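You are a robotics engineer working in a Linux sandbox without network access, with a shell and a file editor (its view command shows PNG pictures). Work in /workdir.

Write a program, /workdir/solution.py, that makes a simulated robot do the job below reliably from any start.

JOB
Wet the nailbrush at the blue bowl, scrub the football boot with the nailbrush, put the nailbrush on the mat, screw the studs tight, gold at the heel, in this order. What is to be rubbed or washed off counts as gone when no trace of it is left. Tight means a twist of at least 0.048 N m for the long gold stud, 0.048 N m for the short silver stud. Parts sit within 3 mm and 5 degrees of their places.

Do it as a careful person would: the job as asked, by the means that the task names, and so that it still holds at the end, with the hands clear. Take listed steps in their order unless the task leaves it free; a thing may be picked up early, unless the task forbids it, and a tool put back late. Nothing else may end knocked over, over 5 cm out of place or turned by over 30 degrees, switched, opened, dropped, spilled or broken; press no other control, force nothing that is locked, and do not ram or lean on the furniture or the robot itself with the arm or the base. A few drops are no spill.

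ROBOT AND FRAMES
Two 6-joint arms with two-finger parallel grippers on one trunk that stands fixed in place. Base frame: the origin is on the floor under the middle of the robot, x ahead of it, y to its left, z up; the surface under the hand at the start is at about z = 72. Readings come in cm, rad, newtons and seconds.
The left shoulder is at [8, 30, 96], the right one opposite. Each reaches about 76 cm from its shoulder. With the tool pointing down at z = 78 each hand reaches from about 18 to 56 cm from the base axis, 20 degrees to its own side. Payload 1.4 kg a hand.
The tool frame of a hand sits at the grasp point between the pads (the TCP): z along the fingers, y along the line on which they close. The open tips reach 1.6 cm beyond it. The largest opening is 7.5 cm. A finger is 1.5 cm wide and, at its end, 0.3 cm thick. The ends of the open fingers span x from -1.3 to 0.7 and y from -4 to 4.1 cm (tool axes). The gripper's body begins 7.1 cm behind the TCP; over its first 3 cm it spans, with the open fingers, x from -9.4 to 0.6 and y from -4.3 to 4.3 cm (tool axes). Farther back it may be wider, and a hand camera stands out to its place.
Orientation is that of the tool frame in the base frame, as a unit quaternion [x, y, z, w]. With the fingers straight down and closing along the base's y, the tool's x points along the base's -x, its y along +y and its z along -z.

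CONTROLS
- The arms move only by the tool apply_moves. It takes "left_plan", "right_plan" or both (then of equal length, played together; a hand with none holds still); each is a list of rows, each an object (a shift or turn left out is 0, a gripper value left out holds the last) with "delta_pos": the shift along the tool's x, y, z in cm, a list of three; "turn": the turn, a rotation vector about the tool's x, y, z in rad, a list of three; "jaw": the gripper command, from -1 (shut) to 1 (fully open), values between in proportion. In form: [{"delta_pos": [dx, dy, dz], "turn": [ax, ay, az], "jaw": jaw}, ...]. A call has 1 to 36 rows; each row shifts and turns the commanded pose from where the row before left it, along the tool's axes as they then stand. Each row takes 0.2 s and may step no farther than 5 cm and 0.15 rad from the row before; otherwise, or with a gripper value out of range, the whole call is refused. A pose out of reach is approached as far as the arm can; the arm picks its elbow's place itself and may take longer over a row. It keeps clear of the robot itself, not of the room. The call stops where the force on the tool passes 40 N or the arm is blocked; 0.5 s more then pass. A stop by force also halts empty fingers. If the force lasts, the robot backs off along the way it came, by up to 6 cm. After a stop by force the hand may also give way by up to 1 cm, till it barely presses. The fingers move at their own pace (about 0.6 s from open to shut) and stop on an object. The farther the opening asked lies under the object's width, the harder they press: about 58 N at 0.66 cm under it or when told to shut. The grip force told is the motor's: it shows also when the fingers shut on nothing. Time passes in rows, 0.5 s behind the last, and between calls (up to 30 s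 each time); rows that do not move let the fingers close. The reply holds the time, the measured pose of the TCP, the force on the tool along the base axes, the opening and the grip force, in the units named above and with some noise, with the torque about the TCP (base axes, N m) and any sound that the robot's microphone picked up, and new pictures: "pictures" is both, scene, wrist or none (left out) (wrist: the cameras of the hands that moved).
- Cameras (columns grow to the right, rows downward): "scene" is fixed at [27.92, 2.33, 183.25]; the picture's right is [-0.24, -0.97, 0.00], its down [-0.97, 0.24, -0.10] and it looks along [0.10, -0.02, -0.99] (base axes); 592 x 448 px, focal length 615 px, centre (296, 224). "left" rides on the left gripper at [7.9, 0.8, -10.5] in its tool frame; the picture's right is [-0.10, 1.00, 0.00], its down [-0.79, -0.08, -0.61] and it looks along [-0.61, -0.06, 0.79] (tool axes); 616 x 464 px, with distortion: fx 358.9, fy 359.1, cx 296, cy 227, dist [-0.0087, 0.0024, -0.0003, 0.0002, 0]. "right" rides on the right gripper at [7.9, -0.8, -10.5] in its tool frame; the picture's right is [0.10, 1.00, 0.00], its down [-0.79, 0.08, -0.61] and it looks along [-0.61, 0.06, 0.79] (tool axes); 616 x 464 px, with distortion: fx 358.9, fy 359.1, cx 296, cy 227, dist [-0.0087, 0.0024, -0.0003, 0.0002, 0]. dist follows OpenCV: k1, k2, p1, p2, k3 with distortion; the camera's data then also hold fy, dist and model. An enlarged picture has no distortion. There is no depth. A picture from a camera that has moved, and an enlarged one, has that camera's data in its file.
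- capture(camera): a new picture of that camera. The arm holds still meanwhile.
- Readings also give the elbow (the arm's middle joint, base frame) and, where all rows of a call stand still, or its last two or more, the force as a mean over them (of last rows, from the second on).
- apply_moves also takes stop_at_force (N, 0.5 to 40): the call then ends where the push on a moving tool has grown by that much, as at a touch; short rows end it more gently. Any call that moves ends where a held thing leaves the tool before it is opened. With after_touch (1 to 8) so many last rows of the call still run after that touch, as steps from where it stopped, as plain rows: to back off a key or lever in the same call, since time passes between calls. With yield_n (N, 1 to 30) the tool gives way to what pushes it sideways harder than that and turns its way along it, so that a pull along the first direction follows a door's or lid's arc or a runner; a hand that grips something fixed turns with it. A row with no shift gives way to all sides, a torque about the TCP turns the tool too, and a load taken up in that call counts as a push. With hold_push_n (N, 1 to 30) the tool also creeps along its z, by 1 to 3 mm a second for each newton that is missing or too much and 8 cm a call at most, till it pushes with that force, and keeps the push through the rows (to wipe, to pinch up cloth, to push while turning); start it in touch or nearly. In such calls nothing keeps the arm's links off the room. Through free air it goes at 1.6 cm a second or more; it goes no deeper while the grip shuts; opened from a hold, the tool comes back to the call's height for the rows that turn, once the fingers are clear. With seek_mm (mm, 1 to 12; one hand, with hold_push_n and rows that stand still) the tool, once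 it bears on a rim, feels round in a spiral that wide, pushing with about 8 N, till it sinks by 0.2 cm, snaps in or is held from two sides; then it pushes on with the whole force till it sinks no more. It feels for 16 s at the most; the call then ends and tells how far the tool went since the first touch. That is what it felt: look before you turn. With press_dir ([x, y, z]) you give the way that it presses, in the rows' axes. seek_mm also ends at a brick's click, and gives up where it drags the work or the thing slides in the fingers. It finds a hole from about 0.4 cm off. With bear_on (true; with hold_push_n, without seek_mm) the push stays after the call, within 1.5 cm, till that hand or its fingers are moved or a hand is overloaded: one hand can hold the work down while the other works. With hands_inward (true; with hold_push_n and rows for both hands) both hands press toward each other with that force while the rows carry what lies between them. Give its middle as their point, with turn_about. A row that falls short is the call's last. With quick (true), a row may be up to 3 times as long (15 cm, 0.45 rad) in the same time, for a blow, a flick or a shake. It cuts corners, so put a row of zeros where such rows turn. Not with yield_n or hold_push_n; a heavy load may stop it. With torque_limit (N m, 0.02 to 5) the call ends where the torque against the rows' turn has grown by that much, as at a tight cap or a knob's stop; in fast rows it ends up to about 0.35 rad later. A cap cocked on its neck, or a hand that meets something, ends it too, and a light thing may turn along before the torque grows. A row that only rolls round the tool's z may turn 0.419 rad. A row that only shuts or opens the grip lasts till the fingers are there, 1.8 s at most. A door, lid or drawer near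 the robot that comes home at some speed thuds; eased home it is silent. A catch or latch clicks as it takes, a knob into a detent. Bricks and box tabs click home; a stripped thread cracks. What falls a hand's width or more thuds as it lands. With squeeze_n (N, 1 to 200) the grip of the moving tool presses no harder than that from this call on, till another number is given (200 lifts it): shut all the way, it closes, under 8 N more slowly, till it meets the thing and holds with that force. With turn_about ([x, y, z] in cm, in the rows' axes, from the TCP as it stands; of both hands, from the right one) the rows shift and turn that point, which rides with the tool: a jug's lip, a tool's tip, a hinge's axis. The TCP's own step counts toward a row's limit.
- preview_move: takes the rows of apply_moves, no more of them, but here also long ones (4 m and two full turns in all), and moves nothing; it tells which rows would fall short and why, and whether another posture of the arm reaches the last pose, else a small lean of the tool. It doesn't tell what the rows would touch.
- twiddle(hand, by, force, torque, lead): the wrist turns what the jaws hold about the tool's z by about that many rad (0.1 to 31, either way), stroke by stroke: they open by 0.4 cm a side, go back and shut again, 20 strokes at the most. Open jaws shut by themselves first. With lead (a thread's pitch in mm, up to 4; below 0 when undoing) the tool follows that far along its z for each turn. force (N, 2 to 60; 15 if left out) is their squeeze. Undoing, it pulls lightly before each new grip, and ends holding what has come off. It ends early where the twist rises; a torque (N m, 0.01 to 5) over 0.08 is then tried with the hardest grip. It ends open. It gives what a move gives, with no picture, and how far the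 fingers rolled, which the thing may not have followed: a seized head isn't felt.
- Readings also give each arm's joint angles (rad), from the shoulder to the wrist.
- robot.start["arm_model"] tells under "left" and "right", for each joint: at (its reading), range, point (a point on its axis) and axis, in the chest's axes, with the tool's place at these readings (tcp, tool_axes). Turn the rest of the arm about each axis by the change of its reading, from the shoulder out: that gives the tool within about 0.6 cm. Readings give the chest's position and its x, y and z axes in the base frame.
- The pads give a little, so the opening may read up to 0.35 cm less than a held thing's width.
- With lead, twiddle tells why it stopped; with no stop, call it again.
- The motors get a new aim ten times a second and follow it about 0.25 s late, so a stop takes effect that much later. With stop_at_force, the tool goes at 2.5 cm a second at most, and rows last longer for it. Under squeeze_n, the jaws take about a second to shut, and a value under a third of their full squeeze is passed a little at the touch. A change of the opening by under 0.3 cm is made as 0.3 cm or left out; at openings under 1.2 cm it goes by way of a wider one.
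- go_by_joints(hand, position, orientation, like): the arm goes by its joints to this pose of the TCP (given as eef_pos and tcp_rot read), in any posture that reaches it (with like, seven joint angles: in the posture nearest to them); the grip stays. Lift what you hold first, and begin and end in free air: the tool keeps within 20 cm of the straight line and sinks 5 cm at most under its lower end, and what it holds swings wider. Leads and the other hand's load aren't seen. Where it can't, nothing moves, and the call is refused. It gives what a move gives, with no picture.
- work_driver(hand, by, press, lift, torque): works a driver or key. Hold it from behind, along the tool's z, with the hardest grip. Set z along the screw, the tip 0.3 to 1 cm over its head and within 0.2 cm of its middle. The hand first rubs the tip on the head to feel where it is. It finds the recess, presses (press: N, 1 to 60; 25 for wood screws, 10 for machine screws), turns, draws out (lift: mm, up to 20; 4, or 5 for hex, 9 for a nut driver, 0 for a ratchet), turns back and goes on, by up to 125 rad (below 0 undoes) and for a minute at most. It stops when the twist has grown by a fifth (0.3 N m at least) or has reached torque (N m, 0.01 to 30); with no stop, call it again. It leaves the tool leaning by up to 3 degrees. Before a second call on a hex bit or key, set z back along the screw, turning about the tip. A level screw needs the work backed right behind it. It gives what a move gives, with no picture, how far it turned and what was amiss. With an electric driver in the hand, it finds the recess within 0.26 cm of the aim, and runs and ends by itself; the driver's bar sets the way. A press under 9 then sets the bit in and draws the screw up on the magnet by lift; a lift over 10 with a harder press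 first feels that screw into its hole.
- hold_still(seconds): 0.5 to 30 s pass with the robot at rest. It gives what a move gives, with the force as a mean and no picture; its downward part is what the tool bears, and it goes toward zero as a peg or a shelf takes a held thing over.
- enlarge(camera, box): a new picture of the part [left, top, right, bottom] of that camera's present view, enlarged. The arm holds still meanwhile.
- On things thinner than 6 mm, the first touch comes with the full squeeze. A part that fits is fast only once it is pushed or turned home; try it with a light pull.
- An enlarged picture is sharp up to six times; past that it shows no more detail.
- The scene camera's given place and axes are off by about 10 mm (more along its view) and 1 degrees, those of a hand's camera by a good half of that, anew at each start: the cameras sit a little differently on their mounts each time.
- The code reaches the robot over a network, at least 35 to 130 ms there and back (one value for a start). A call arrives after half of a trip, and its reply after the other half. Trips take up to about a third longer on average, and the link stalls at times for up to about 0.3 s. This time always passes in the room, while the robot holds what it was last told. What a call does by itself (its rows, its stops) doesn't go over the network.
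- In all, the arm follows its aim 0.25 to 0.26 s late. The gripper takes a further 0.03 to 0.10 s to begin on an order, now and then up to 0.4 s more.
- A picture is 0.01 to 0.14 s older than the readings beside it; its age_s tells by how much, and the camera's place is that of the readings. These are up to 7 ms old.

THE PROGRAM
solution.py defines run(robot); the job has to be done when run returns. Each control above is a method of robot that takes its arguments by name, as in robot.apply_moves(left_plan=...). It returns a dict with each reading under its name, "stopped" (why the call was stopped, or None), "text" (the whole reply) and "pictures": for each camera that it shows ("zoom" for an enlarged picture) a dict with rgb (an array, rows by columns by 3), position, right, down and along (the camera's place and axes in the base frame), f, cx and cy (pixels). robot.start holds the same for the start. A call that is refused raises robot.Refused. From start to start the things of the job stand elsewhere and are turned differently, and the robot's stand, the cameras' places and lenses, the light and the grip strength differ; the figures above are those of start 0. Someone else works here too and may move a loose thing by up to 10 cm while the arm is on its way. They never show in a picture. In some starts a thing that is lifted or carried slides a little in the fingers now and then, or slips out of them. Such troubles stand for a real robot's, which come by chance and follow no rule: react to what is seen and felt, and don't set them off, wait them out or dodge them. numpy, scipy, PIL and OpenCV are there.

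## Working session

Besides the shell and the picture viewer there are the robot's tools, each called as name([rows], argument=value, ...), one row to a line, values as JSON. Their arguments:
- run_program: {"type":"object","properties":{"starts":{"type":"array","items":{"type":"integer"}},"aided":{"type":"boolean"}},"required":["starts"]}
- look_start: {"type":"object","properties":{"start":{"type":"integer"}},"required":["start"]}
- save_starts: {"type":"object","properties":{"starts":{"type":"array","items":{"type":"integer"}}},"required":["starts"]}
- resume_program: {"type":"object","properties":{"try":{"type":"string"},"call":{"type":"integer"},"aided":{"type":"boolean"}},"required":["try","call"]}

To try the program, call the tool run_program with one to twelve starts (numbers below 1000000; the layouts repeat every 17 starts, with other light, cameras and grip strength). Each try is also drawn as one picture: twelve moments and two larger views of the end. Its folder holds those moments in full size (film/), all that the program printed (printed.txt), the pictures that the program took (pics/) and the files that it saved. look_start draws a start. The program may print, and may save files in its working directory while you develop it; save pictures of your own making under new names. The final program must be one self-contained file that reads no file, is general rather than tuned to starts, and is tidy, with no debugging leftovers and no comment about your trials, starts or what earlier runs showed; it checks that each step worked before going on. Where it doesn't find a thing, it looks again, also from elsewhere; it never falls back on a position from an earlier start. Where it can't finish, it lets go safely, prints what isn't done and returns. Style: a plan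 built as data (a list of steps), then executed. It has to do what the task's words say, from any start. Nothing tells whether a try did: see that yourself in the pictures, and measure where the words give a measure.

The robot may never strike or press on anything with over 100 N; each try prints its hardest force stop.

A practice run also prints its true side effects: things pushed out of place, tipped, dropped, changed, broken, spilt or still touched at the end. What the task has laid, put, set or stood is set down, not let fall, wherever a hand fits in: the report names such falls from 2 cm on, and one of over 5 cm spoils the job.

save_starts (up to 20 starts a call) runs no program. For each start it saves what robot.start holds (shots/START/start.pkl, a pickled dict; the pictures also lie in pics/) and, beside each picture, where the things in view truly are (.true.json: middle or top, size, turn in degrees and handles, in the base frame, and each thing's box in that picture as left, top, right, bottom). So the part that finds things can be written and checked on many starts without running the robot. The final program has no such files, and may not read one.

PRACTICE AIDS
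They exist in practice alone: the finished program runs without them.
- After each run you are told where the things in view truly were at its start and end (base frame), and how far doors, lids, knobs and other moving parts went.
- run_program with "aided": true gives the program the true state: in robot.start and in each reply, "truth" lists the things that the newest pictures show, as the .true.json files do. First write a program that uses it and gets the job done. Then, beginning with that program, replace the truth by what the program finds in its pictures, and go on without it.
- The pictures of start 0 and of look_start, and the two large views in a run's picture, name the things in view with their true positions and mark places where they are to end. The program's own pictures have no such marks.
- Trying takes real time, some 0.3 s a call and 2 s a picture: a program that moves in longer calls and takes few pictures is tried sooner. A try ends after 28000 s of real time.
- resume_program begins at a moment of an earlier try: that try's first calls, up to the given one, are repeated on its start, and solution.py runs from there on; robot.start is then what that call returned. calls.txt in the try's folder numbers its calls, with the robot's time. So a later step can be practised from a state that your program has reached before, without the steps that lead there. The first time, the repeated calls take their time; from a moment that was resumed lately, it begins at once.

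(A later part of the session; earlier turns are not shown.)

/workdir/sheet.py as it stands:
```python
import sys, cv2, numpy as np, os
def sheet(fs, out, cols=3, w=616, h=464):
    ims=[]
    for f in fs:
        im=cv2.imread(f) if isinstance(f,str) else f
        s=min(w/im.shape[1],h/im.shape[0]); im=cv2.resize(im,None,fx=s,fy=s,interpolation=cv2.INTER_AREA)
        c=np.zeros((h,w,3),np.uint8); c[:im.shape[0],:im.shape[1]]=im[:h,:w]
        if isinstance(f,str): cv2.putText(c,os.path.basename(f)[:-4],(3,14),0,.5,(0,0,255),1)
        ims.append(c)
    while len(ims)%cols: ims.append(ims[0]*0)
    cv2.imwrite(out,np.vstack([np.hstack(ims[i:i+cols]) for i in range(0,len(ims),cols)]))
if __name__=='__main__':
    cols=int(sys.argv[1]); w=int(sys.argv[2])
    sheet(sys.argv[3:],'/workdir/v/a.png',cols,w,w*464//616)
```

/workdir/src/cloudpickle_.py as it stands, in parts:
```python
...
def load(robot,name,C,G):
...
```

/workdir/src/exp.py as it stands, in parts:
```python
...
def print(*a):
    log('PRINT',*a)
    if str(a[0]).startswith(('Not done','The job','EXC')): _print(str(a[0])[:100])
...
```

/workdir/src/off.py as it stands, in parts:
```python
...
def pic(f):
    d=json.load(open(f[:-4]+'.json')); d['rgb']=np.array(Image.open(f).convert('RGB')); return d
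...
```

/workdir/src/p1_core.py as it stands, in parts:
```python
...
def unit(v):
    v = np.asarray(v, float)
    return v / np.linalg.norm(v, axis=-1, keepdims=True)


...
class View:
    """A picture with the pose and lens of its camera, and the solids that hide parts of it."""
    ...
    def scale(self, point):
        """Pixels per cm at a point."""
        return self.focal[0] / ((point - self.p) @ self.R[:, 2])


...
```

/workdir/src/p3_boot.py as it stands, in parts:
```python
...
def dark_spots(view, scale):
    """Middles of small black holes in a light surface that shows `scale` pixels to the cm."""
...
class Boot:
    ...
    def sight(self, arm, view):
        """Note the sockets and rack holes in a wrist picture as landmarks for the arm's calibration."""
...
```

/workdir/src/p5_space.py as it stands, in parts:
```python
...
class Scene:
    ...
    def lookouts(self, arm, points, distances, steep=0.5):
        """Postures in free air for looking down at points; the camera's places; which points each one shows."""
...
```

run_program(starts=[104,105,107,108,109,111,112,113,114,115,116,118], aided=true)

```text
start 104: the program ran to its end; ended at 116 s after 102 calls; force stops 0; side effects: none; picture: runs/028_start104/film.png
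truly, at the start (base frame, cm): nailbrush middle [42.3, -8.2, 74.1], turned 34.0 degrees; blue bowl middle [71.9, -10.8, 74.5], turned 80.0 degrees; football boot middle [60.0, 24.0, 82.0], turned -90.0 degrees; mat top [46.5, -10.0, 72.3], turned -90.0 degrees; long gold stud middle [42.9, 33.0, 74.1], turned 57.0 degrees; long gold stud middle [51.4, 22.9, 74.1], turned -152.0 degrees; short silver stud middle [49.2, 42.2, 73.9], turned 137.0 degrees; short silver stud middle [44.8, 25.6, 73.9], turned -148.0 degrees; short silver stud middle [40.8, 18.9, 73.0], turned 118.0 degrees; short silver stud middle [49.6, 7.4, 73.9], turned 40.0 degrees; small green work board middle [55.0, 24.0, 72.9], turned -90.0 degrees; iron shoe last middle [60.0, 24.0, 79.0], turned -90.0 degrees
truly, at the end (base frame, cm): nailbrush middle [42.3, -8.2, 74.1], turned 34.0 degrees; blue bowl middle [71.9, -10.8, 74.5], turned 80.0 degrees; football boot middle [60.0, 24.0, 82.0], turned -90.0 degrees; mat top [46.5, -10.0, 72.3], turned -90.0 degrees; long gold stud middle [42.9, 33.0, 74.1], turned 57.0 degrees; long gold stud middle [51.4, 22.9, 74.1], turned -152.0 degrees; short silver stud middle [49.2, 42.2, 73.9], turned 137.0 degrees; short silver stud middle [44.8, 25.6, 73.9], turned -148.0 degrees; short silver stud middle [40.8, 18.9, 73.0], turned 118.0 degrees; short silver stud middle [49.6, 7.4, 73.9], turned 40.0 degrees
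Not done: calibrate the right hand; wet the brush at the bowl; scrub the boot; put the brush on the

start 105: the program ran to its end; ended at 1234 s after 607 calls; force stops 0; side effects: none; picture: runs/028_start105/film.png
truly, at the start (base frame, cm): nailbrush middle [38.0, -23.5, 74.1], turned 91.0 degrees; blue bowl middle [58.7, -20.3, 74.5], turned -5.0 degrees; football boot middle [50.0, 14.0, 82.0], turned -90.0 degrees; mat top [36.5, -20.0, 72.3], turned -90.0 degrees; long gold stud middle [33.5, 24.5, 73.8], turned -76.0 degrees; long gold stud middle [40.5, 8.6, 74.1], turned -23.0 degrees; short silver stud middle [35.3, 30.7, 73.9], turned -113.0 degrees; short silver stud middle [39.5, 19.3, 73.9], turned 62.0 degrees; short silver stud middle [35.4, 2.2, 73.8], turned 48.0 degrees; short silver stud middle [48.4, -1.2, 73.9], turned -46.0 degrees; iron shoe last middle [50.0, 14.0, 79.0], turned -90.0 degrees; small green work board middle [45.0, 14.0, 72.9], turned -90.0 degrees; leaflet middle [80.9, 48.5, 85.3], turned -90.0 degrees
truly, at the end (base frame, cm): nailbrush middle [36.4, -19.1, 74.1], turned -100.0 degrees; blue bowl middle [58.7, -20.3, 74.5], turned -5.0 degrees; football boot middle [50.0, 14.0, 82.0], turned -90.0 degrees; mat top [36.5, -20.0, 72.3], turned -90.0 degrees; long gold stud middle [33.5, 24.5, 73.8], turned -76.0 degrees; long gold stud middle [40.5, 8.6, 74.1], turned -23.0 degrees; short silver stud middle [52.6, 5.5, 86.9], turned 63.0 degrees; short silver stud middle [39.5, 19.3, 73.9], turned 61.0 degrees; short silver stud middle [47.1, 5.5, 86.9], turned -34.0 degrees; short silver stud middle [48.9, -2.1, 73.9], turned -49.0 degrees
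Not done: screw a silver stud tight in the far middle socket; screw a silver stud tight in the near

start 107: the program ran to its end; ended at 2406 s after 1148 calls; force stops 0; side effects: none; picture: runs/028_start107/film.png
truly, at the start (base frame, cm): nailbrush middle [35.1, -18.9, 74.1], turned 28.0 degrees; blue bowl middle [51.5, -18.5, 74.5], turned 93.0 degrees; football boot middle [50.0, 14.0, 82.0], turned -90.0 degrees; mat top [36.5, -20.0, 72.3], turned -90.0 degrees; long gold stud middle [32.2, 24.1, 74.1], turned -54.0 degrees; long gold stud middle [39.8, 8.4, 74.1], turned 130.0 degrees; short silver stud middle [36.3, 29.4, 73.9], turned 139.0 degrees; short silver stud middle [40.3, 20.3, 73.7], turned 79.0 degrees; short silver stud middle [32.7, 6.8, 73.9], turned -57.0 degrees; short silver stud middle [41.9, 1.4, 73.9], turned -159.0 degrees; iron shoe last middle [50.0, 14.0, 79.0], turned -90.0 degrees; small green work board middle [45.0, 14.0, 72.9], turned -90.0 degrees
truly, at the end (base frame, cm): nailbrush middle [36.1, -19.3, 74.1], turned 80.0 degrees; blue bowl middle [51.5, -18.5, 74.5], turned 93.0 degrees; football boot middle [50.2, 13.8, 82.0], turned -90.0 degrees; mat top [36.5, -20.0, 72.3], turned -90.0 degrees; long gold stud middle [52.3, 23.5, 87.1], turned 22.0 degrees; long gold stud middle [48.2, 23.5, 87.1], turned -68.0 degrees; short silver stud middle [53.6, 11.0, 86.9], turned 157.0 degrees; short silver stud middle [47.3, 11.0, 86.9], turned -86.0 degrees; short silver stud middle [52.7, 5.3, 86.9], turned 122.0 degrees; short silver stud middle [47.2, 5.3, 86.9], turned -61.0 degrees
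The job is done.

start 108: the program ran to its end; ended at 2551 s after 1288 calls; force stops 0; side effects: none; picture: runs/028_start108/film.png
truly, at the start (base frame, cm): nailbrush middle [46.8, -19.3, 74.1], turned 119.0 degrees; blue bowl middle [62.5, -22.9, 74.5], turned -143.0 degrees; football boot middle [55.0, 14.0, 82.0], turned -90.0 degrees; mat top [41.5, -20.0, 72.3], turned -90.0 degrees; long gold stud middle [35.0, 19.6, 72.8], turned 99.0 degrees; long gold stud middle [39.0, 11.7, 74.1], turned 87.0 degrees; short silver stud middle [38.3, 27.0, 73.9], turned 23.0 degrees; short silver stud middle [42.5, 16.5, 74.3], turned -39.0 degrees; short silver stud middle [34.8, 6.8, 72.9], turned -121.0 degrees; short silver stud middle [41.4, -2.5, 73.9], turned -140.0 degrees; iron shoe last middle [55.0, 14.0, 79.0], turned -90.0 degrees; small green work board middle [50.0, 14.0, 72.9], turned -90.0 degrees
truly, at the end (base frame, cm): nailbrush middle [41.4, -19.5, 74.1], turned -100.0 degrees; blue bowl middle [62.5, -22.9, 74.5], turned -143.0 degrees; football boot middle [55.2, 14.0, 82.0], turned -90.0 degrees; mat top [41.5, -20.0, 72.3], turned -90.0 degrees; long gold stud middle [53.2, 23.7, 87.1], turned -9.0 degrees; long gold stud middle [57.3, 23.7, 87.1], turned -96.0 degrees; short silver stud middle [57.8, 5.5, 86.9], turned 172.0 degrees; short silver stud middle [58.6, 11.2, 86.9], turned 131.0 degrees; short silver stud middle [52.3, 11.2, 86.9], turned -84.0 degrees; short silver stud middle [52.3, 5.5, 86.9], turned 63.0 degrees
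The job is done.

start 109: the program ran to its end; ended at 2679 s after 1264 calls; force stops 0; side effects: none; picture: runs/028_start109/film.png
truly, at the start (base frame, cm): nailbrush middle [31.2, -10.4, 74.1], turned -70.0 degrees; blue bowl middle [51.6, -13.8, 74.5], turned 90.0 degrees; football boot middle [50.0, 19.0, 82.0], turned -90.0 degrees; mat top [36.5, -15.0, 72.3], turned -90.0 degrees; long gold stud middle [37.5, 26.5, 74.5], turned -90.0 degrees; long gold stud middle [33.4, 16.3, 74.1], turned -130.0 degrees; short silver stud middle [28.8, 34.4, 73.0], turned 55.0 degrees; short silver stud middle [40.0, 18.0, 73.9], turned 82.0 degrees; short silver stud middle [30.9, 10.9, 73.0], turned -142.0 degrees; short silver stud middle [36.2, -0.3, 73.9], turned 11.0 degrees; iron shoe last middle [50.0, 19.0, 79.0], turned -90.0 degrees; small green work board middle [45.0, 19.0, 72.9], turned -90.0 degrees
truly, at the end (base frame, cm): nailbrush middle [36.2, -14.8, 74.1], turned 90.0 degrees; blue bowl middle [51.5, -13.8, 74.5], turned 90.0 degrees; football boot middle [50.4, 19.0, 82.0], turned -90.0 degrees; mat top [36.5, -15.0, 72.3], turned -90.0 degrees; long gold stud middle [48.3, 28.7, 87.1], turned 30.0 degrees; long gold stud middle [52.4, 28.7, 87.1], turned -30.0 degrees; short silver stud middle [47.5, 16.2, 86.9], turned -141.0 degrees; short silver stud middle [47.5, 10.5, 86.9], turned -145.0 degrees; short silver stud middle [53.8, 16.2, 86.9], turned -46.0 degrees; short silver stud middle [53.0, 10.5, 86.9], turned -172.0 degrees
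The job is done.

start 111: the program ran to its end; ended at 2703 s after 1587 calls; force stops 0; side effects: none; picture: runs/028_start111/film.png
truly, at the start (base frame, cm): nailbrush middle [49.9, -21.1, 74.1], turned -95.0 degrees; blue bowl middle [67.5, -19.1, 74.5], turned -146.0 degrees; football boot middle [60.0, 14.0, 82.0], turned -90.0 degrees; mat top [46.5, -20.0, 72.3], turned -90.0 degrees; long gold stud middle [43.1, 19.2, 74.1], turned 49.0 degrees; long gold stud middle [40.9, 11.9, 73.2], turned -125.0 degrees; short silver stud middle [42.2, 31.0, 73.9], turned 104.0 degrees; short silver stud middle [44.7, 14.3, 73.7], turned 96.0 degrees; short silver stud middle [52.0, 9.0, 73.9], turned 109.0 degrees; short silver stud middle [42.4, 1.5, 73.9], turned -145.0 degrees; small green work board middle [55.0, 14.0, 72.9], turned -90.0 degrees; iron shoe last middle [60.0, 14.0, 79.0], turned -90.0 degrees
truly, at the end (base frame, cm): nailbrush middle [46.0, -19.6, 74.1], turned 139.0 degrees; blue bowl middle [67.5, -19.1, 74.5], turned -146.0 degrees; football boot middle [60.3, 14.0, 82.0], turned -90.0 degrees; mat top [46.5, -20.0, 72.3], turned -90.0 degrees; long gold stud middle [62.3, 23.7, 87.1], turned -157.0 degrees; long gold stud middle [58.2, 23.7, 87.1], turned 25.0 degrees; short silver stud middle [63.7, 11.2, 86.9], turned -119.0 degrees; short silver stud middle [80.1, -13.8, 72.9], turned -163.0 degrees; short silver stud middle [62.9, 5.5, 86.9], turned -167.0 degrees; short silver stud middle [57.4, 5.5, 86.9], turned 3.0 degrees
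Not done: screw a silver stud tight in the near middle socket

start 112: the program ran to its end; ended at 2480 s after 1310 calls; force stops 0; side effects: none; picture: runs/028_start112/film.png
truly, at the start (base frame, cm): nailbrush middle [44.0, -20.1, 74.1], turned -69.0 degrees; blue bowl middle [58.6, -23.8, 74.5], turned -49.0 degrees; football boot middle [60.0, 9.0, 82.0], turned -90.0 degrees; mat top [46.5, -25.0, 72.3], turned -90.0 degrees; long gold stud middle [39.4, 16.0, 72.8], turned -117.0 degrees; long gold stud middle [51.6, 4.3, 74.1], turned -42.0 degrees; short silver stud middle [37.4, 30.5, 72.8], turned 27.0 degrees; short silver stud middle [51.7, 11.3, 73.9], turned 140.0 degrees; short silver stud middle [42.9, 1.0, 73.9], turned -115.0 degrees; short silver stud middle [48.3, -7.5, 73.9], turned 60.0 degrees; small green work board middle [55.0, 9.0, 72.9], turned -90.0 degrees; iron shoe last middle [60.0, 9.0, 79.0], turned -90.0 degrees
truly, at the end (base frame, cm): nailbrush middle [46.1, -22.7, 74.1], turned 149.0 degrees; blue bowl middle [58.6, -23.8, 74.5], turned -49.0 degrees; football boot middle [60.2, 8.9, 82.0], turned -91.0 degrees; mat top [46.5, -25.0, 72.3], turned -90.0 degrees; long gold stud middle [58.3, 18.6, 87.1], turned -134.0 degrees; long gold stud middle [62.4, 18.5, 87.1], turned 77.0 degrees; short silver stud middle [57.3, 6.1, 86.9], turned 155.0 degrees; short silver stud middle [63.6, 6.0, 86.9], turned -125.0 degrees; short silver stud middle [62.7, 0.3, 86.9], turned 32.0 degrees; short silver stud middle [57.2, 0.4, 86.9], turned -123.0 degrees
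The job is done.

start 113: the program ran to its end; ended at 2578 s after 1296 calls; force stops 0; side effects: none; picture: runs/028_start113/film.png
truly, at the start (base frame, cm): nailbrush middle [34.8, -30.1, 74.1], turned 14.0 degrees; blue bowl middle [51.3, -22.0, 74.5], turned 88.0 degrees; football boot middle [50.0, 9.0, 82.0], turned -90.0 degrees; mat top [36.5, -25.0, 72.3], turned -90.0 degrees; long gold stud middle [29.7, 18.5, 72.9], turned 67.0 degrees; long gold stud middle [33.2, 4.1, 74.1], turned -130.0 degrees; short silver stud middle [40.9, 21.5, 73.9], turned -79.0 degrees; short silver stud middle [39.7, 11.8, 73.8], turned 56.0 degrees; short silver stud middle [37.3, -10.4, 73.9], turned 137.0 degrees; iron shoe last middle [50.0, 9.0, 79.0], turned -90.0 degrees; small green work board middle [45.0, 9.0, 72.9], turned -90.0 degrees; leaflet middle [80.9, 43.5, 85.3], turned -90.0 degrees
truly, at the end (base frame, cm): nailbrush middle [36.3, -26.2, 74.1], turned -70.0 degrees; blue bowl middle [51.3, -22.1, 74.5], turned 88.0 degrees; football boot middle [50.0, 9.1, 82.0], turned -90.0 degrees; mat top [36.5, -25.0, 72.3], turned -90.0 degrees; long gold stud middle [48.0, 18.8, 87.1], turned 102.0 degrees; long gold stud middle [52.1, 18.8, 87.1], turned 77.0 degrees; short silver stud middle [47.0, 0.6, 86.9], turned 54.0 degrees; short silver stud middle [47.1, 6.3, 86.9], turned 135.0 degrees; short silver stud middle [53.4, 6.3, 86.9], turned -117.0 degrees; short silver stud middle [52.5, 0.6, 86.9], turned -62.0 degrees
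The job is done.

start 114: the program ran to its end; ended at 2601 s after 1306 calls; force stops 0; side effects: none; picture: runs/028_start114/film.png
truly, at the start (base frame, cm): nailbrush middle [40.7, -17.7, 74.1], turned -82.0 degrees; blue bowl middle [55.0, -13.6, 74.5], turned -66.0 degrees; football boot middle [55.0, 19.0, 82.0], turned -90.0 degrees; mat top [41.5, -15.0, 72.3], turned -90.0 degrees; long gold stud middle [45.0, 34.3, 74.1], turned -12.0 degrees; long gold stud middle [45.7, 17.1, 74.1], turned 75.0 degrees; short silver stud middle [44.5, 40.1, 73.9], turned -133.0 degrees; short silver stud middle [37.4, 24.9, 73.9], turned -94.0 degrees; short silver stud middle [33.7, 15.8, 73.0], turned -149.0 degrees; short silver stud middle [37.3, 5.5, 73.9], turned 50.0 degrees; small green work board middle [50.0, 19.0, 72.9], turned -90.0 degrees; iron shoe last middle [55.0, 19.0, 79.0], turned -90.0 degrees
truly, at the end (base frame, cm): nailbrush middle [41.3, -15.0, 74.1], turned 91.0 degrees; blue bowl middle [55.0, -13.6, 74.5], turned -67.0 degrees; football boot middle [55.2, 19.0, 82.0], turned -90.0 degrees; mat top [41.5, -15.0, 72.3], turned -90.0 degrees; long gold stud middle [57.2, 28.7, 87.1], turned 90.0 degrees; long gold stud middle [53.1, 28.7, 87.1], turned -151.0 degrees; short silver stud middle [58.6, 16.2, 86.9], turned 16.0 degrees; short silver stud middle [57.8, 10.5, 86.9], turned 71.0 degrees; short silver stud middle [52.3, 16.2, 86.9], turned 46.0 degrees; short silver stud middle [52.3, 10.5, 86.9], turned 175.0 degrees
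  results = [sum_labels(input * grids[dir].astype(float), labels, index) / normalizer
The job is done.

start 115: the program ran to its end; ended at 110 s after 101 calls; force stops 0; side effects: none; picture: runs/028_start115/film.png
truly, at the start (base frame, cm): nailbrush middle [49.6, -16.2, 74.1], turned 115.0 degrees; blue bowl middle [68.0, -17.5, 74.5], turned 27.0 degrees; football boot middle [60.0, 19.0, 82.0], turned -90.0 degrees; mat top [46.5, -15.0, 72.3], turned -90.0 degrees; long gold stud middle [39.4, 30.0, 72.8], turned -42.0 degrees; long gold stud middle [44.1, 19.9, 74.1], turned 154.0 degrees; short silver stud middle [54.6, 37.9, 73.9], turned -127.0 degrees; short silver stud middle [40.7, 24.3, 73.0], turned 68.0 degrees; short silver stud middle [51.6, 14.4, 73.9], turned 113.0 degrees; short silver stud middle [43.1, 5.0, 73.9], turned 136.0 degrees; small green work board middle [55.0, 19.0, 72.9], turned -90.0 degrees; iron shoe last middle [60.0, 19.0, 79.0], turned -90.0 degrees
truly, at the end (base frame, cm): nailbrush middle [49.6, -16.2, 74.1], turned 115.0 degrees; blue bowl middle [68.0, -17.5, 74.5], turned 27.0 degrees; football boot middle [60.0, 19.0, 82.0], turned -90.0 degrees; mat top [46.5, -15.0, 72.3], turned -90.0 degrees; long gold stud middle [39.4, 30.0, 72.8], turned -42.0 degrees; long gold stud middle [44.1, 19.9, 74.1], turned 154.0 degrees; short silver stud middle [54.6, 37.9, 73.9], turned -127.0 degrees; short silver stud middle [40.7, 24.3, 73.0], turned 68.0 degrees; short silver stud middle [51.6, 14.4, 73.9], turned 113.0 degrees; short silver stud middle [43.1, 5.0, 73.9], turned 136.0 degrees
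Not done: calibrate the right hand; wet the brush at the bowl; scrub the boot; put the brush on the

start 116: the program ran to its end; ended at 2272 s after 1078 calls; force stops 0; side effects: none; picture: runs/028_start116/film.png
truly, at the start (base frame, cm): nailbrush middle [40.6, -24.5, 74.1], turned 84.0 degrees; blue bowl middle [62.1, -21.0, 74.5], turned -162.0 degrees; football boot middle [55.0, 14.0, 82.0], turned -90.0 degrees; mat top [41.5, -20.0, 72.3], turned -90.0 degrees; long gold stud middle [40.8, 29.4, 74.0], turned -104.0 degrees; long gold stud middle [33.5, 11.3, 72.8], turned 46.0 degrees; short silver stud middle [39.0, 32.7, 73.9], turned -49.0 degrees; short silver stud middle [35.8, 21.2, 73.0], turned -46.0 degrees; short silver stud middle [37.8, 9.3, 73.9], turned -30.0 degrees; short silver stud middle [39.1, 1.5, 73.9], turned -9.0 degrees; iron shoe last middle [55.0, 14.0, 79.0], turned -90.0 degrees; small green work board middle [50.0, 14.0, 72.9], turned -90.0 degrees
truly, at the end (base frame, cm): nailbrush middle [41.2, -19.7, 74.1], turned -70.0 degrees; blue bowl middle [62.0, -21.0, 74.5], turned -162.0 degrees; football boot middle [55.0, 14.0, 82.0], turned -90.0 degrees; mat top [41.5, -20.0, 72.3], turned -90.0 degrees; long gold stud middle [57.0, 23.7, 87.1], turned -36.0 degrees; long gold stud middle [52.9, 23.7, 87.1], turned 113.0 degrees; short silver stud middle [58.4, 11.2, 86.9], turned 132.0 degrees; short silver stud middle [52.1, 11.2, 86.9], turned 70.0 degrees; short silver stud middle [57.6, 5.5, 86.9], turned 126.0 degrees; short silver stud middle [52.1, 5.5, 86.9], turned -177.0 degrees
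The job is done.

start 118: the program ran to its end; ended at 2536 s after 1211 calls; force stops 0; side effects: none; picture: runs/028_start118/film.png
truly, at the start (base frame, cm): nailbrush middle [32.6, -16.1, 74.1], turned -132.0 degrees; blue bowl middle [56.5, -16.1, 74.5], turned -14.0 degrees; football boot middle [50.0, 19.0, 82.0], turned -90.0 degrees; mat top [36.5, -15.0, 72.3], turned -90.0 degrees; long gold stud middle [37.5, 26.5, 74.5], turned -90.0 degrees; long gold stud middle [41.2, 18.3, 73.8], turned -117.0 degrees; short silver stud middle [30.5, 29.2, 73.0], turned -74.0 degrees; short silver stud middle [32.1, 21.7, 73.9], turned 23.0 degrees; short silver stud middle [34.6, 15.2, 73.9], turned 133.0 degrees; short silver stud middle [40.1, 7.1, 73.9], turned -108.0 degrees; iron shoe last middle [50.0, 19.0, 79.0], turned -90.0 degrees; small green work board middle [45.0, 19.0, 72.9], turned -90.0 degrees
truly, at the end (base frame, cm): nailbrush middle [36.4, -15.1, 74.1], turned -110.0 degrees; blue bowl middle [56.5, -16.1, 74.5], turned -14.0 degrees; football boot middle [50.1, 19.0, 82.0], turned -90.0 degrees; mat top [36.5, -15.0, 72.3], turned -90.0 degrees; long gold stud middle [52.1, 28.7, 87.1], turned 90.0 degrees; long gold stud middle [48.0, 28.7, 87.1], turned 119.0 degrees; short silver stud middle [47.2, 16.2, 86.9], turned 73.0 degrees; short silver stud middle [53.5, 16.2, 86.9], turned -105.0 degrees; short silver stud middle [52.7, 10.5, 86.9], turned -111.0 degrees; short silver stud middle [47.2, 10.5, 86.9], turned 6.0 degrees
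The job is done.
```

```bash
cd /workdir; for s in 104 115; do echo == $s; cut -c1-200 runs/028_start$s/log.txt | head -30; ls runs/028_start$s/pics | wc -l; done; cat src/p3_boot.py
```

```text
== 104
DONE find the boot, the bowl, the brush and the mat t 4.5 cpu 2
FROZEN state01.pkl at call 5
DONE calibrate the left hand t 26.3 cpu 4
FROZEN state02.pkl at call 19
off [-0.23  0.25 -0.  ]
TROUBLE Trouble("the right hand could not make out the boot's sockets") ['calibrate:86']
PRINT calibrate the right hand: the right hand could not make out the boot's sockets
TROUBLE Trouble("the right hand could not make out the boot's sockets") ['calibrate:86']
PRINT calibrate the right hand: the right hand could not make out the boot's sockets
TROUBLE Trouble("the right hand could not make out the boot's sockets") ['calibrate:86']
PRINT calibrate the right hand: the right hand could not make out the boot's sockets
FAILED calibrate the right hand t 109.2 cpu 9
FROZEN state03.pkl at call 101
off [-0.23  0.25 -0.  ]
DONE clear the hands t 116.2 cpu 9
FROZEN state04.pkl at call 102
PRINT Not done: calibrate the right hand; wet the brush at the bowl; scrub the boot; put the brush on the mat; calibrate the left hand for the studs; screw a silver stud tight in the far toe socket; s
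132
== 115
DONE find the boot, the bowl, the brush and the mat t 4.3 cpu 2
FROZEN state01.pkl at call 5
DONE calibrate the left hand t 27.2 cpu 4
FROZEN state02.pkl at call 18
off [-0.21 -0.25 -0.  ]
TROUBLE Trouble("the right hand could not make out the boot's sockets") ['calibrate:86']
PRINT calibrate the right hand: the right hand could not make out the boot's sockets
TROUBLE Trouble("the right hand could not make out the boot's sockets") ['calibrate:86']
PRINT calibrate the right hand: the right hand could not make out the boot's sockets
TROUBLE Trouble("the right hand could not make out the boot's sockets") ['calibrate:86']
PRINT calibrate the right hand: the right hand could not make out the boot's sockets
FAILED calibrate the right hand t 105.2 cpu 9
FROZEN state03.pkl at call 100
off [-0.21 -0.25 -0.  ]
DONE clear the hands t 110.4 cpu 9
FROZEN state04.pkl at call 101
PRINT Not done: calibrate the right hand; wet the brush at the bowl; scrub the boot; put the brush on the mat; calibrate the left hand for the studs; screw a silver stud tight in the far toe socket; s
130


# ---------------------------------------------------------------- the boot on its board

# Sizes of the workpiece, from the middle of the sole; y runs toward the heel.
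SOCKETS = np.array([[2.01, 9.57, 0], [-2.07, 9.57, 0], [3.32, -2.88, 0],
                    [-2.94, -2.88, 0], [2.50, -8.55, 0], [-2.97, -8.55, 0]])
RACK, BOARD, TABLE = -12.6, -13.5, -14.4
RACK_HOLES = np.array([[-12.5, y, RACK] for y in np.arange(-12.5, 13, 5)])


def dark_spots(view, scale):
    """Middles of small black holes in a light surface that shows `scale` pixels to the cm."""
    shrink = min(1.0, 22 / scale)
    value = cv2.GaussianBlur(view.rgb.astype(np.float32), (0, 0), 0.6 / shrink).max(2)
    value = cv2.resize(value, None, fx=shrink, fy=shrink, interpolation=cv2.INTER_LINEAR)
    light = cv2.morphologyEx(value, cv2.MORPH_CLOSE, cv2.getStructuringElement(cv2.MORPH_ELLIPSE, (25, 25)))
    _, labels, stats, _ = cv2.connectedComponentsWithStats(((value < 0.45 * light) & (light > 110)).astype(np.uint8))
    spots = []
    for i, (x, y, w, h, area) in enumerate(stats):
        if not (4 <= area <= 400 and view.inside(np.array([[x, y], [x + w, y + h]]), 5).all()):
            continue
        box = np.s_[y - 4:y + h + 4, x - 4:x + w + 4]
        blob = (labels[box] == i).astype(np.uint8)
        near, far = cv2.dilate(blob, np.ones((5, 5))), cv2.dilate(blob, np.ones((7, 7)))
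        rim = value[box][far > near]
        if rim.min() > 90 and rim.std() < 0.13 * rim.mean() and value[box].min() < 0.8 * rim.min():
            weight = np.clip((0.9 - value[box] / np.median(rim)) / 0.5, 0, 1) * near
            spots.append(np.array(ndimage.center_of_mass(weight)[::-1]) + (x - 4, y - 4))
    return (np.array(spots).reshape(-1, 2) + 0.5) / shrink - 0.5


def camera_fit(view, points, slopes):
    """Camera pose that fits landmarks best, and the largest miss in pixels."""
    def miss(x):
        d = (points - view.p - x[:3]) @ (from_vector(x[3:]) @ view.R)
        return np.r_[(d[:, :2] / d[:, 2:] - slopes).ravel() * view.focal[0], x[:3] * 0.03, x[3:]]

    fit = least_squares(miss, np.zeros(6), method="lm")
    return (view.p + fit.x[:3], from_vector(fit.x[3:]) @ view.R), abs(fit.fun[:-6]).max()


def match_pattern(pattern, found, fits):
    """Lay a flat pattern on found points; `fits(factor, shift)` says which layings are allowed."""
    model, spots = pattern @ [1, 1j], found @ [1, 1j]
    best = (np.inf, None)
    for (i, j), (a, b) in itertools.product(itertools.combinations(range(len(model)), 2),
                                            itertools.permutations(range(len(spots)), 2)):
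        factor = (spots[a] - spots[b]) / (model[i] - model[j])
        laid = spots[a] + factor * (model - model[i])
        if fits(factor, (laid - model).mean()):
            gaps = abs(laid[:, None] - spots)
            cost = np.minimum(gaps.min(1), 0.9).sum()
            if cost < best[0]:
                best = cost, np.where(gaps.min(1) < 0.9, gaps.argmin(1), -1)
    return best[1]


def finger_tips(arm):
    """Both open fingertips in the hand camera; the fingers are what stayed dark in every picture."""
    fine = cv2.resize(arm.brightest.astype(np.float32), None, fx=4, fy=4, interpolation=cv2.INTER_CUBIC)
    arm.lens.p, arm.lens.R = arm.camera()
    middle = 4 * arm.lens.pixels(TIP)[0]
    tips = []
    for side in (-1, 1):
        u, v = (4 * arm.lens.pixels(TIP + [0, side * FULL_OPENING / 2, 0])).astype(int)
        part = fine[v - 160:v + 280]
        labels = cv2.connectedComponents((part < (np.percentile(part[:, u - 200:u + 200], 70) + 50) / 2).astype(np.uint8))[1]
        root = labels[-1, u - 200:u + 200]
        if not root.any():
            return None
        rows, columns = np.nonzero(labels == np.bincount(root[root > 0]).argmax())
        height = np.where(side * (columns - middle) > 0, rows + side * 0.25 * columns, np.inf)
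        top = height < height.min() + 12
        if not (150 < top.sum() < 520 and rows[top].min() > 0):
            return None
        tips.append((np.array([columns[top].mean(), rows[top].mean() + v - 160]) + 0.5) / 4 - 0.5)
    return arm.lens.slopes(np.array(tips))


class Boot:
    """The boot, sole up, with the board and the stud rack that it is mounted with."""

    def __init__(self, middle, yaw):
        self.stand(middle, yaw)
        self.free = [True] * len(SOCKETS)

    def stand(self, middle, yaw):
        self.p, self.R, self.yaw = np.array(middle, float), spin(UP, yaw), yaw
        self.sockets = self.world(SOCKETS)
        self.holes = self.world(RACK_HOLES)

    def world(self, points):
        return self.p + np.asarray(points, float) @ self.R.T

    def local(self, points):
        return (points - self.p) @ self.R

    def sight(self, arm, view):
        """Note the sockets and rack holes in a wrist picture as landmarks for the arm's calibration."""
        spots = dark_spots(view, view.scale(self.p))
        if len(spots) < 4:
            return False
        slopes, sockets = view.slopes(spots), self.sockets[self.free]
        marks = np.vstack([sockets, self.holes])
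        guess, fine = copy.copy(view), view.focal[0] / arm.lens.focal[0]
        if len(arm.sightings) < 3:
            size = np.linalg.norm(self.p - view.p)
            near = np.argsort(np.linalg.norm(spots - view.pixels(self.p), axis=1))[:16]
            pairs = match_pattern(view.slopes(view.pixels(sockets)) * size, slopes[near] * size,
                                  lambda factor, shift: abs(factor - 1) < 0.22 and abs(shift) < 7)
            if pairs is None or (pairs >= 0).sum() < 5:
                return False
            (guess.p, guess.R), miss = camera_fit(view, sockets[pairs >= 0], slopes[near][pairs[pairs >= 0]])
            if miss > 1.0 * fine:
                return False
        gaps = np.linalg.norm(guess.pixels(marks)[:, None] - spots, axis=2)
        used = np.nonzero(gaps.min(1) < 13 * fine)[0]
        while len(used) >= 4:
            seen = slopes[gaps.argmin(1)[used]]
            (guess.p, guess.R), miss = camera_fit(view, marks[used], seen)
            if miss < 0.7 * fine:
                arm.sightings.append((arm.q, arm.sense, marks[used], seen, 0.15 / arm.lens.focal[0]))
                return True
            used = np.delete(used, np.linalg.norm(guess.slopes(guess.pixels(marks[used])) - seen, axis=1).argmax())
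        return False
```

```bash
cd /workdir; ls runs/028_start104/pics | grep png | head -30 | tr '\n' ' '; python3 sheet.py 4 400 $(ls runs/028_start104/pics/*.png | sed -n 12,19p) $(ls runs/028_start115/pics/*.png | sed -n 11,18p)
```

```text
000_left.png 000_right.png 000_scene.png 005_scene.png 009_left.png 012_left.png 013_zoom.png 015_left.png 017_zoom.png 019_left.png 020_zoom.png 023_left.png 027_right.png 028_zoom.png 030_right.png 031_zoom.png 034_right.png 035_zoom.png 037_right.png 038_zoom.png 040_right.png 041_zoom.png 044_right.png 045_zoom.png 048_right.png 049_zoom.png 051_right.png 052_zoom.png 055_right.png 056_zoom.png 
```

View /workdir/v/a.png

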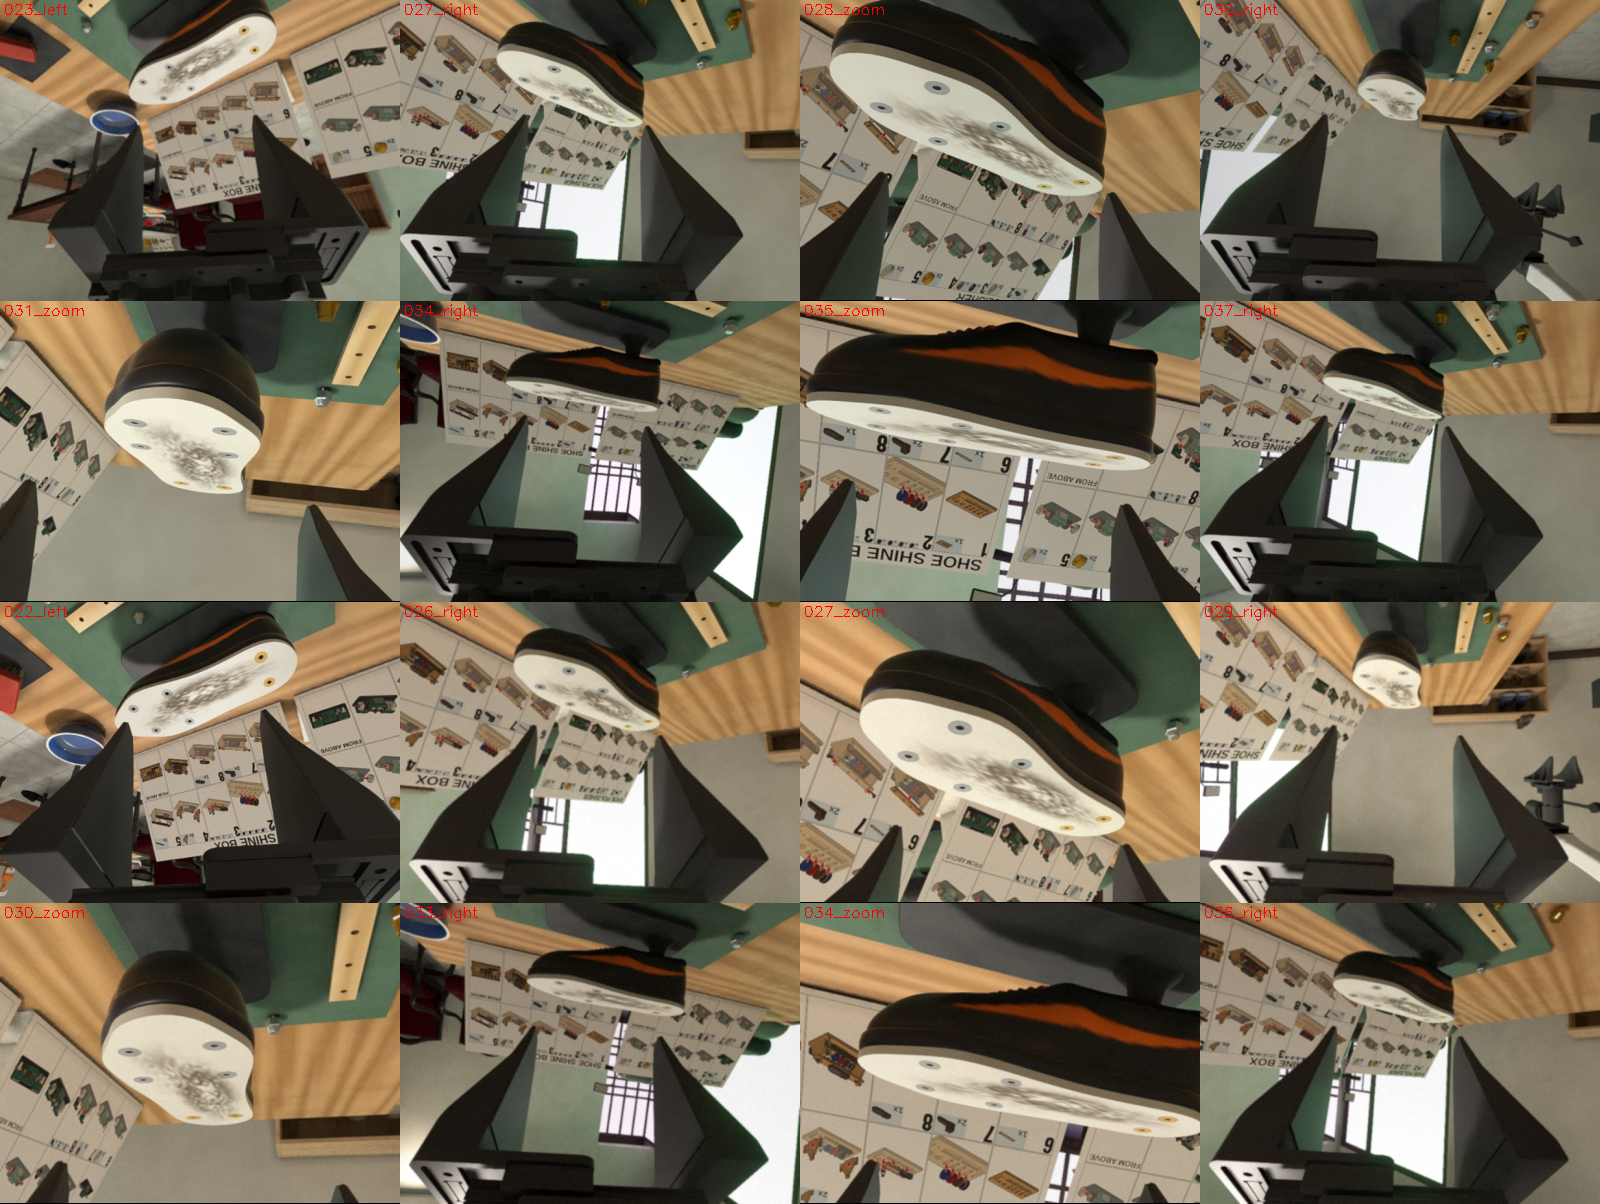

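```bash
cd /workdir; cat > /tmp/t2.py <<'E'
exec(open('/workdir/src/off.py').read()); import cloudpickle_ as cp
for s in (104,115):
    J=cp.load(None,f'/workdir/runs/028_start{s}/state02.pkl',Worker,globals()); boot=J.scene.boot; arm=J.right
    for D in ((22,27,33,40),(22,27,33,40,48,56)):
        q,eyes,shown=J.scene.lookouts(arm,boot.sockets,D); k=shown.sum(1)==shown.sum(1).max()
        el=np.degrees(np.arcsin(unit(eyes[k]-boot.p)[:,2])); print(s,D,k.sum(),np.percentile(el,[0,25,50,75,100]))
    fs=sorted(glob.glob(f'/workdir/runs/028_start{s}/pics/*.png'))[12:32]
    for f in fs:
        v=View(pic(f)); sp=dark_spots(v,v.scale(boot.p)); arm.sightings=[]
        ok=boot.sight(arm,v)
        print(f[-14:],'el %.0f d %.0f'%(np.degrees(np.arcsin(unit(v.p-boot.p)[2])),np.linalg.norm(v.p-boot.p)),len(sp),ok)
E
python3 /tmp/t2.py
```

```text
104 (22, 27, 33, 40) 56 [12.47 12.63 18.75 21.   27.44]
104 (22, 27, 33, 40, 48, 56) 115 [17.86 18.95 22.92 25.68 33.42]
/027_right.png el 21 d 33 20 False
s/028_zoom.png el 21 d 33 13 False
/030_right.png el 12 d 41 10 False
s/031_zoom.png el 12 d 41 8 False
/034_right.png el 12 d 40 10 False
s/035_zoom.png el 12 d 40 22 False
/037_right.png el 12 d 40 16 False
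s/038_zoom.png el 12 d 40 15 False
/040_right.png el 12 d 41 15 False
s/041_zoom.png el 12 d 41 11 False
/044_right.png el 12 d 40 16 False
s/045_zoom.png el 12 d 40 21 False
/048_right.png el 12 d 27 16 False
s/049_zoom.png el 12 d 27 12 False
/051_right.png el 18 d 34 14 False
s/052_zoom.png el 18 d 34 11 False
/055_right.png el 25 d 40 15 False
s/056_zoom.png el 25 d 40 13 True
/058_right.png el 20 d 33 18 False
s/059_zoom.png el 20 d 33 12 False
115 (22, 27, 33, 40) 56 [17.79 18.79 20.94 24.55 29.58]
115 (22, 27, 33, 40, 48, 56) 156 [17.79 18.9  22.88 26.67 33.38]
s/027_zoom.png el 27 d 33 11 False
/029_right.png el 18 d 41 12 False
s/030_zoom.png el 18 d 41 10 False
/033_right.png el 19 d 41 10 False
s/034_zoom.png el 19 d 41 8 False
/036_right.png el 19 d 40 11 False
s/037_zoom.png el 19 d 40 12 False
/039_right.png el 19 d 41 14 False
s/040_zoom.png el 19 d 41 10 False
/043_right.png el 19 d 40 14 False
s/044_zoom.png el 19 d 40 14 False
/046_right.png el 18 d 27 15 False
s/047_zoom.png el 18 d 27 20 False
/049_right.png el 18 d 28 10 False
s/050_zoom.png el 18 d 28 10 False
/053_right.png el 17 d 41 6 False
s/054_zoom.png el 17 d 41 7 False
/056_right.png el 27 d 33 19 False
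s/057_zoom.png el 27 d 33 10 False
/060_right.png el 19 d 41 13 False
```

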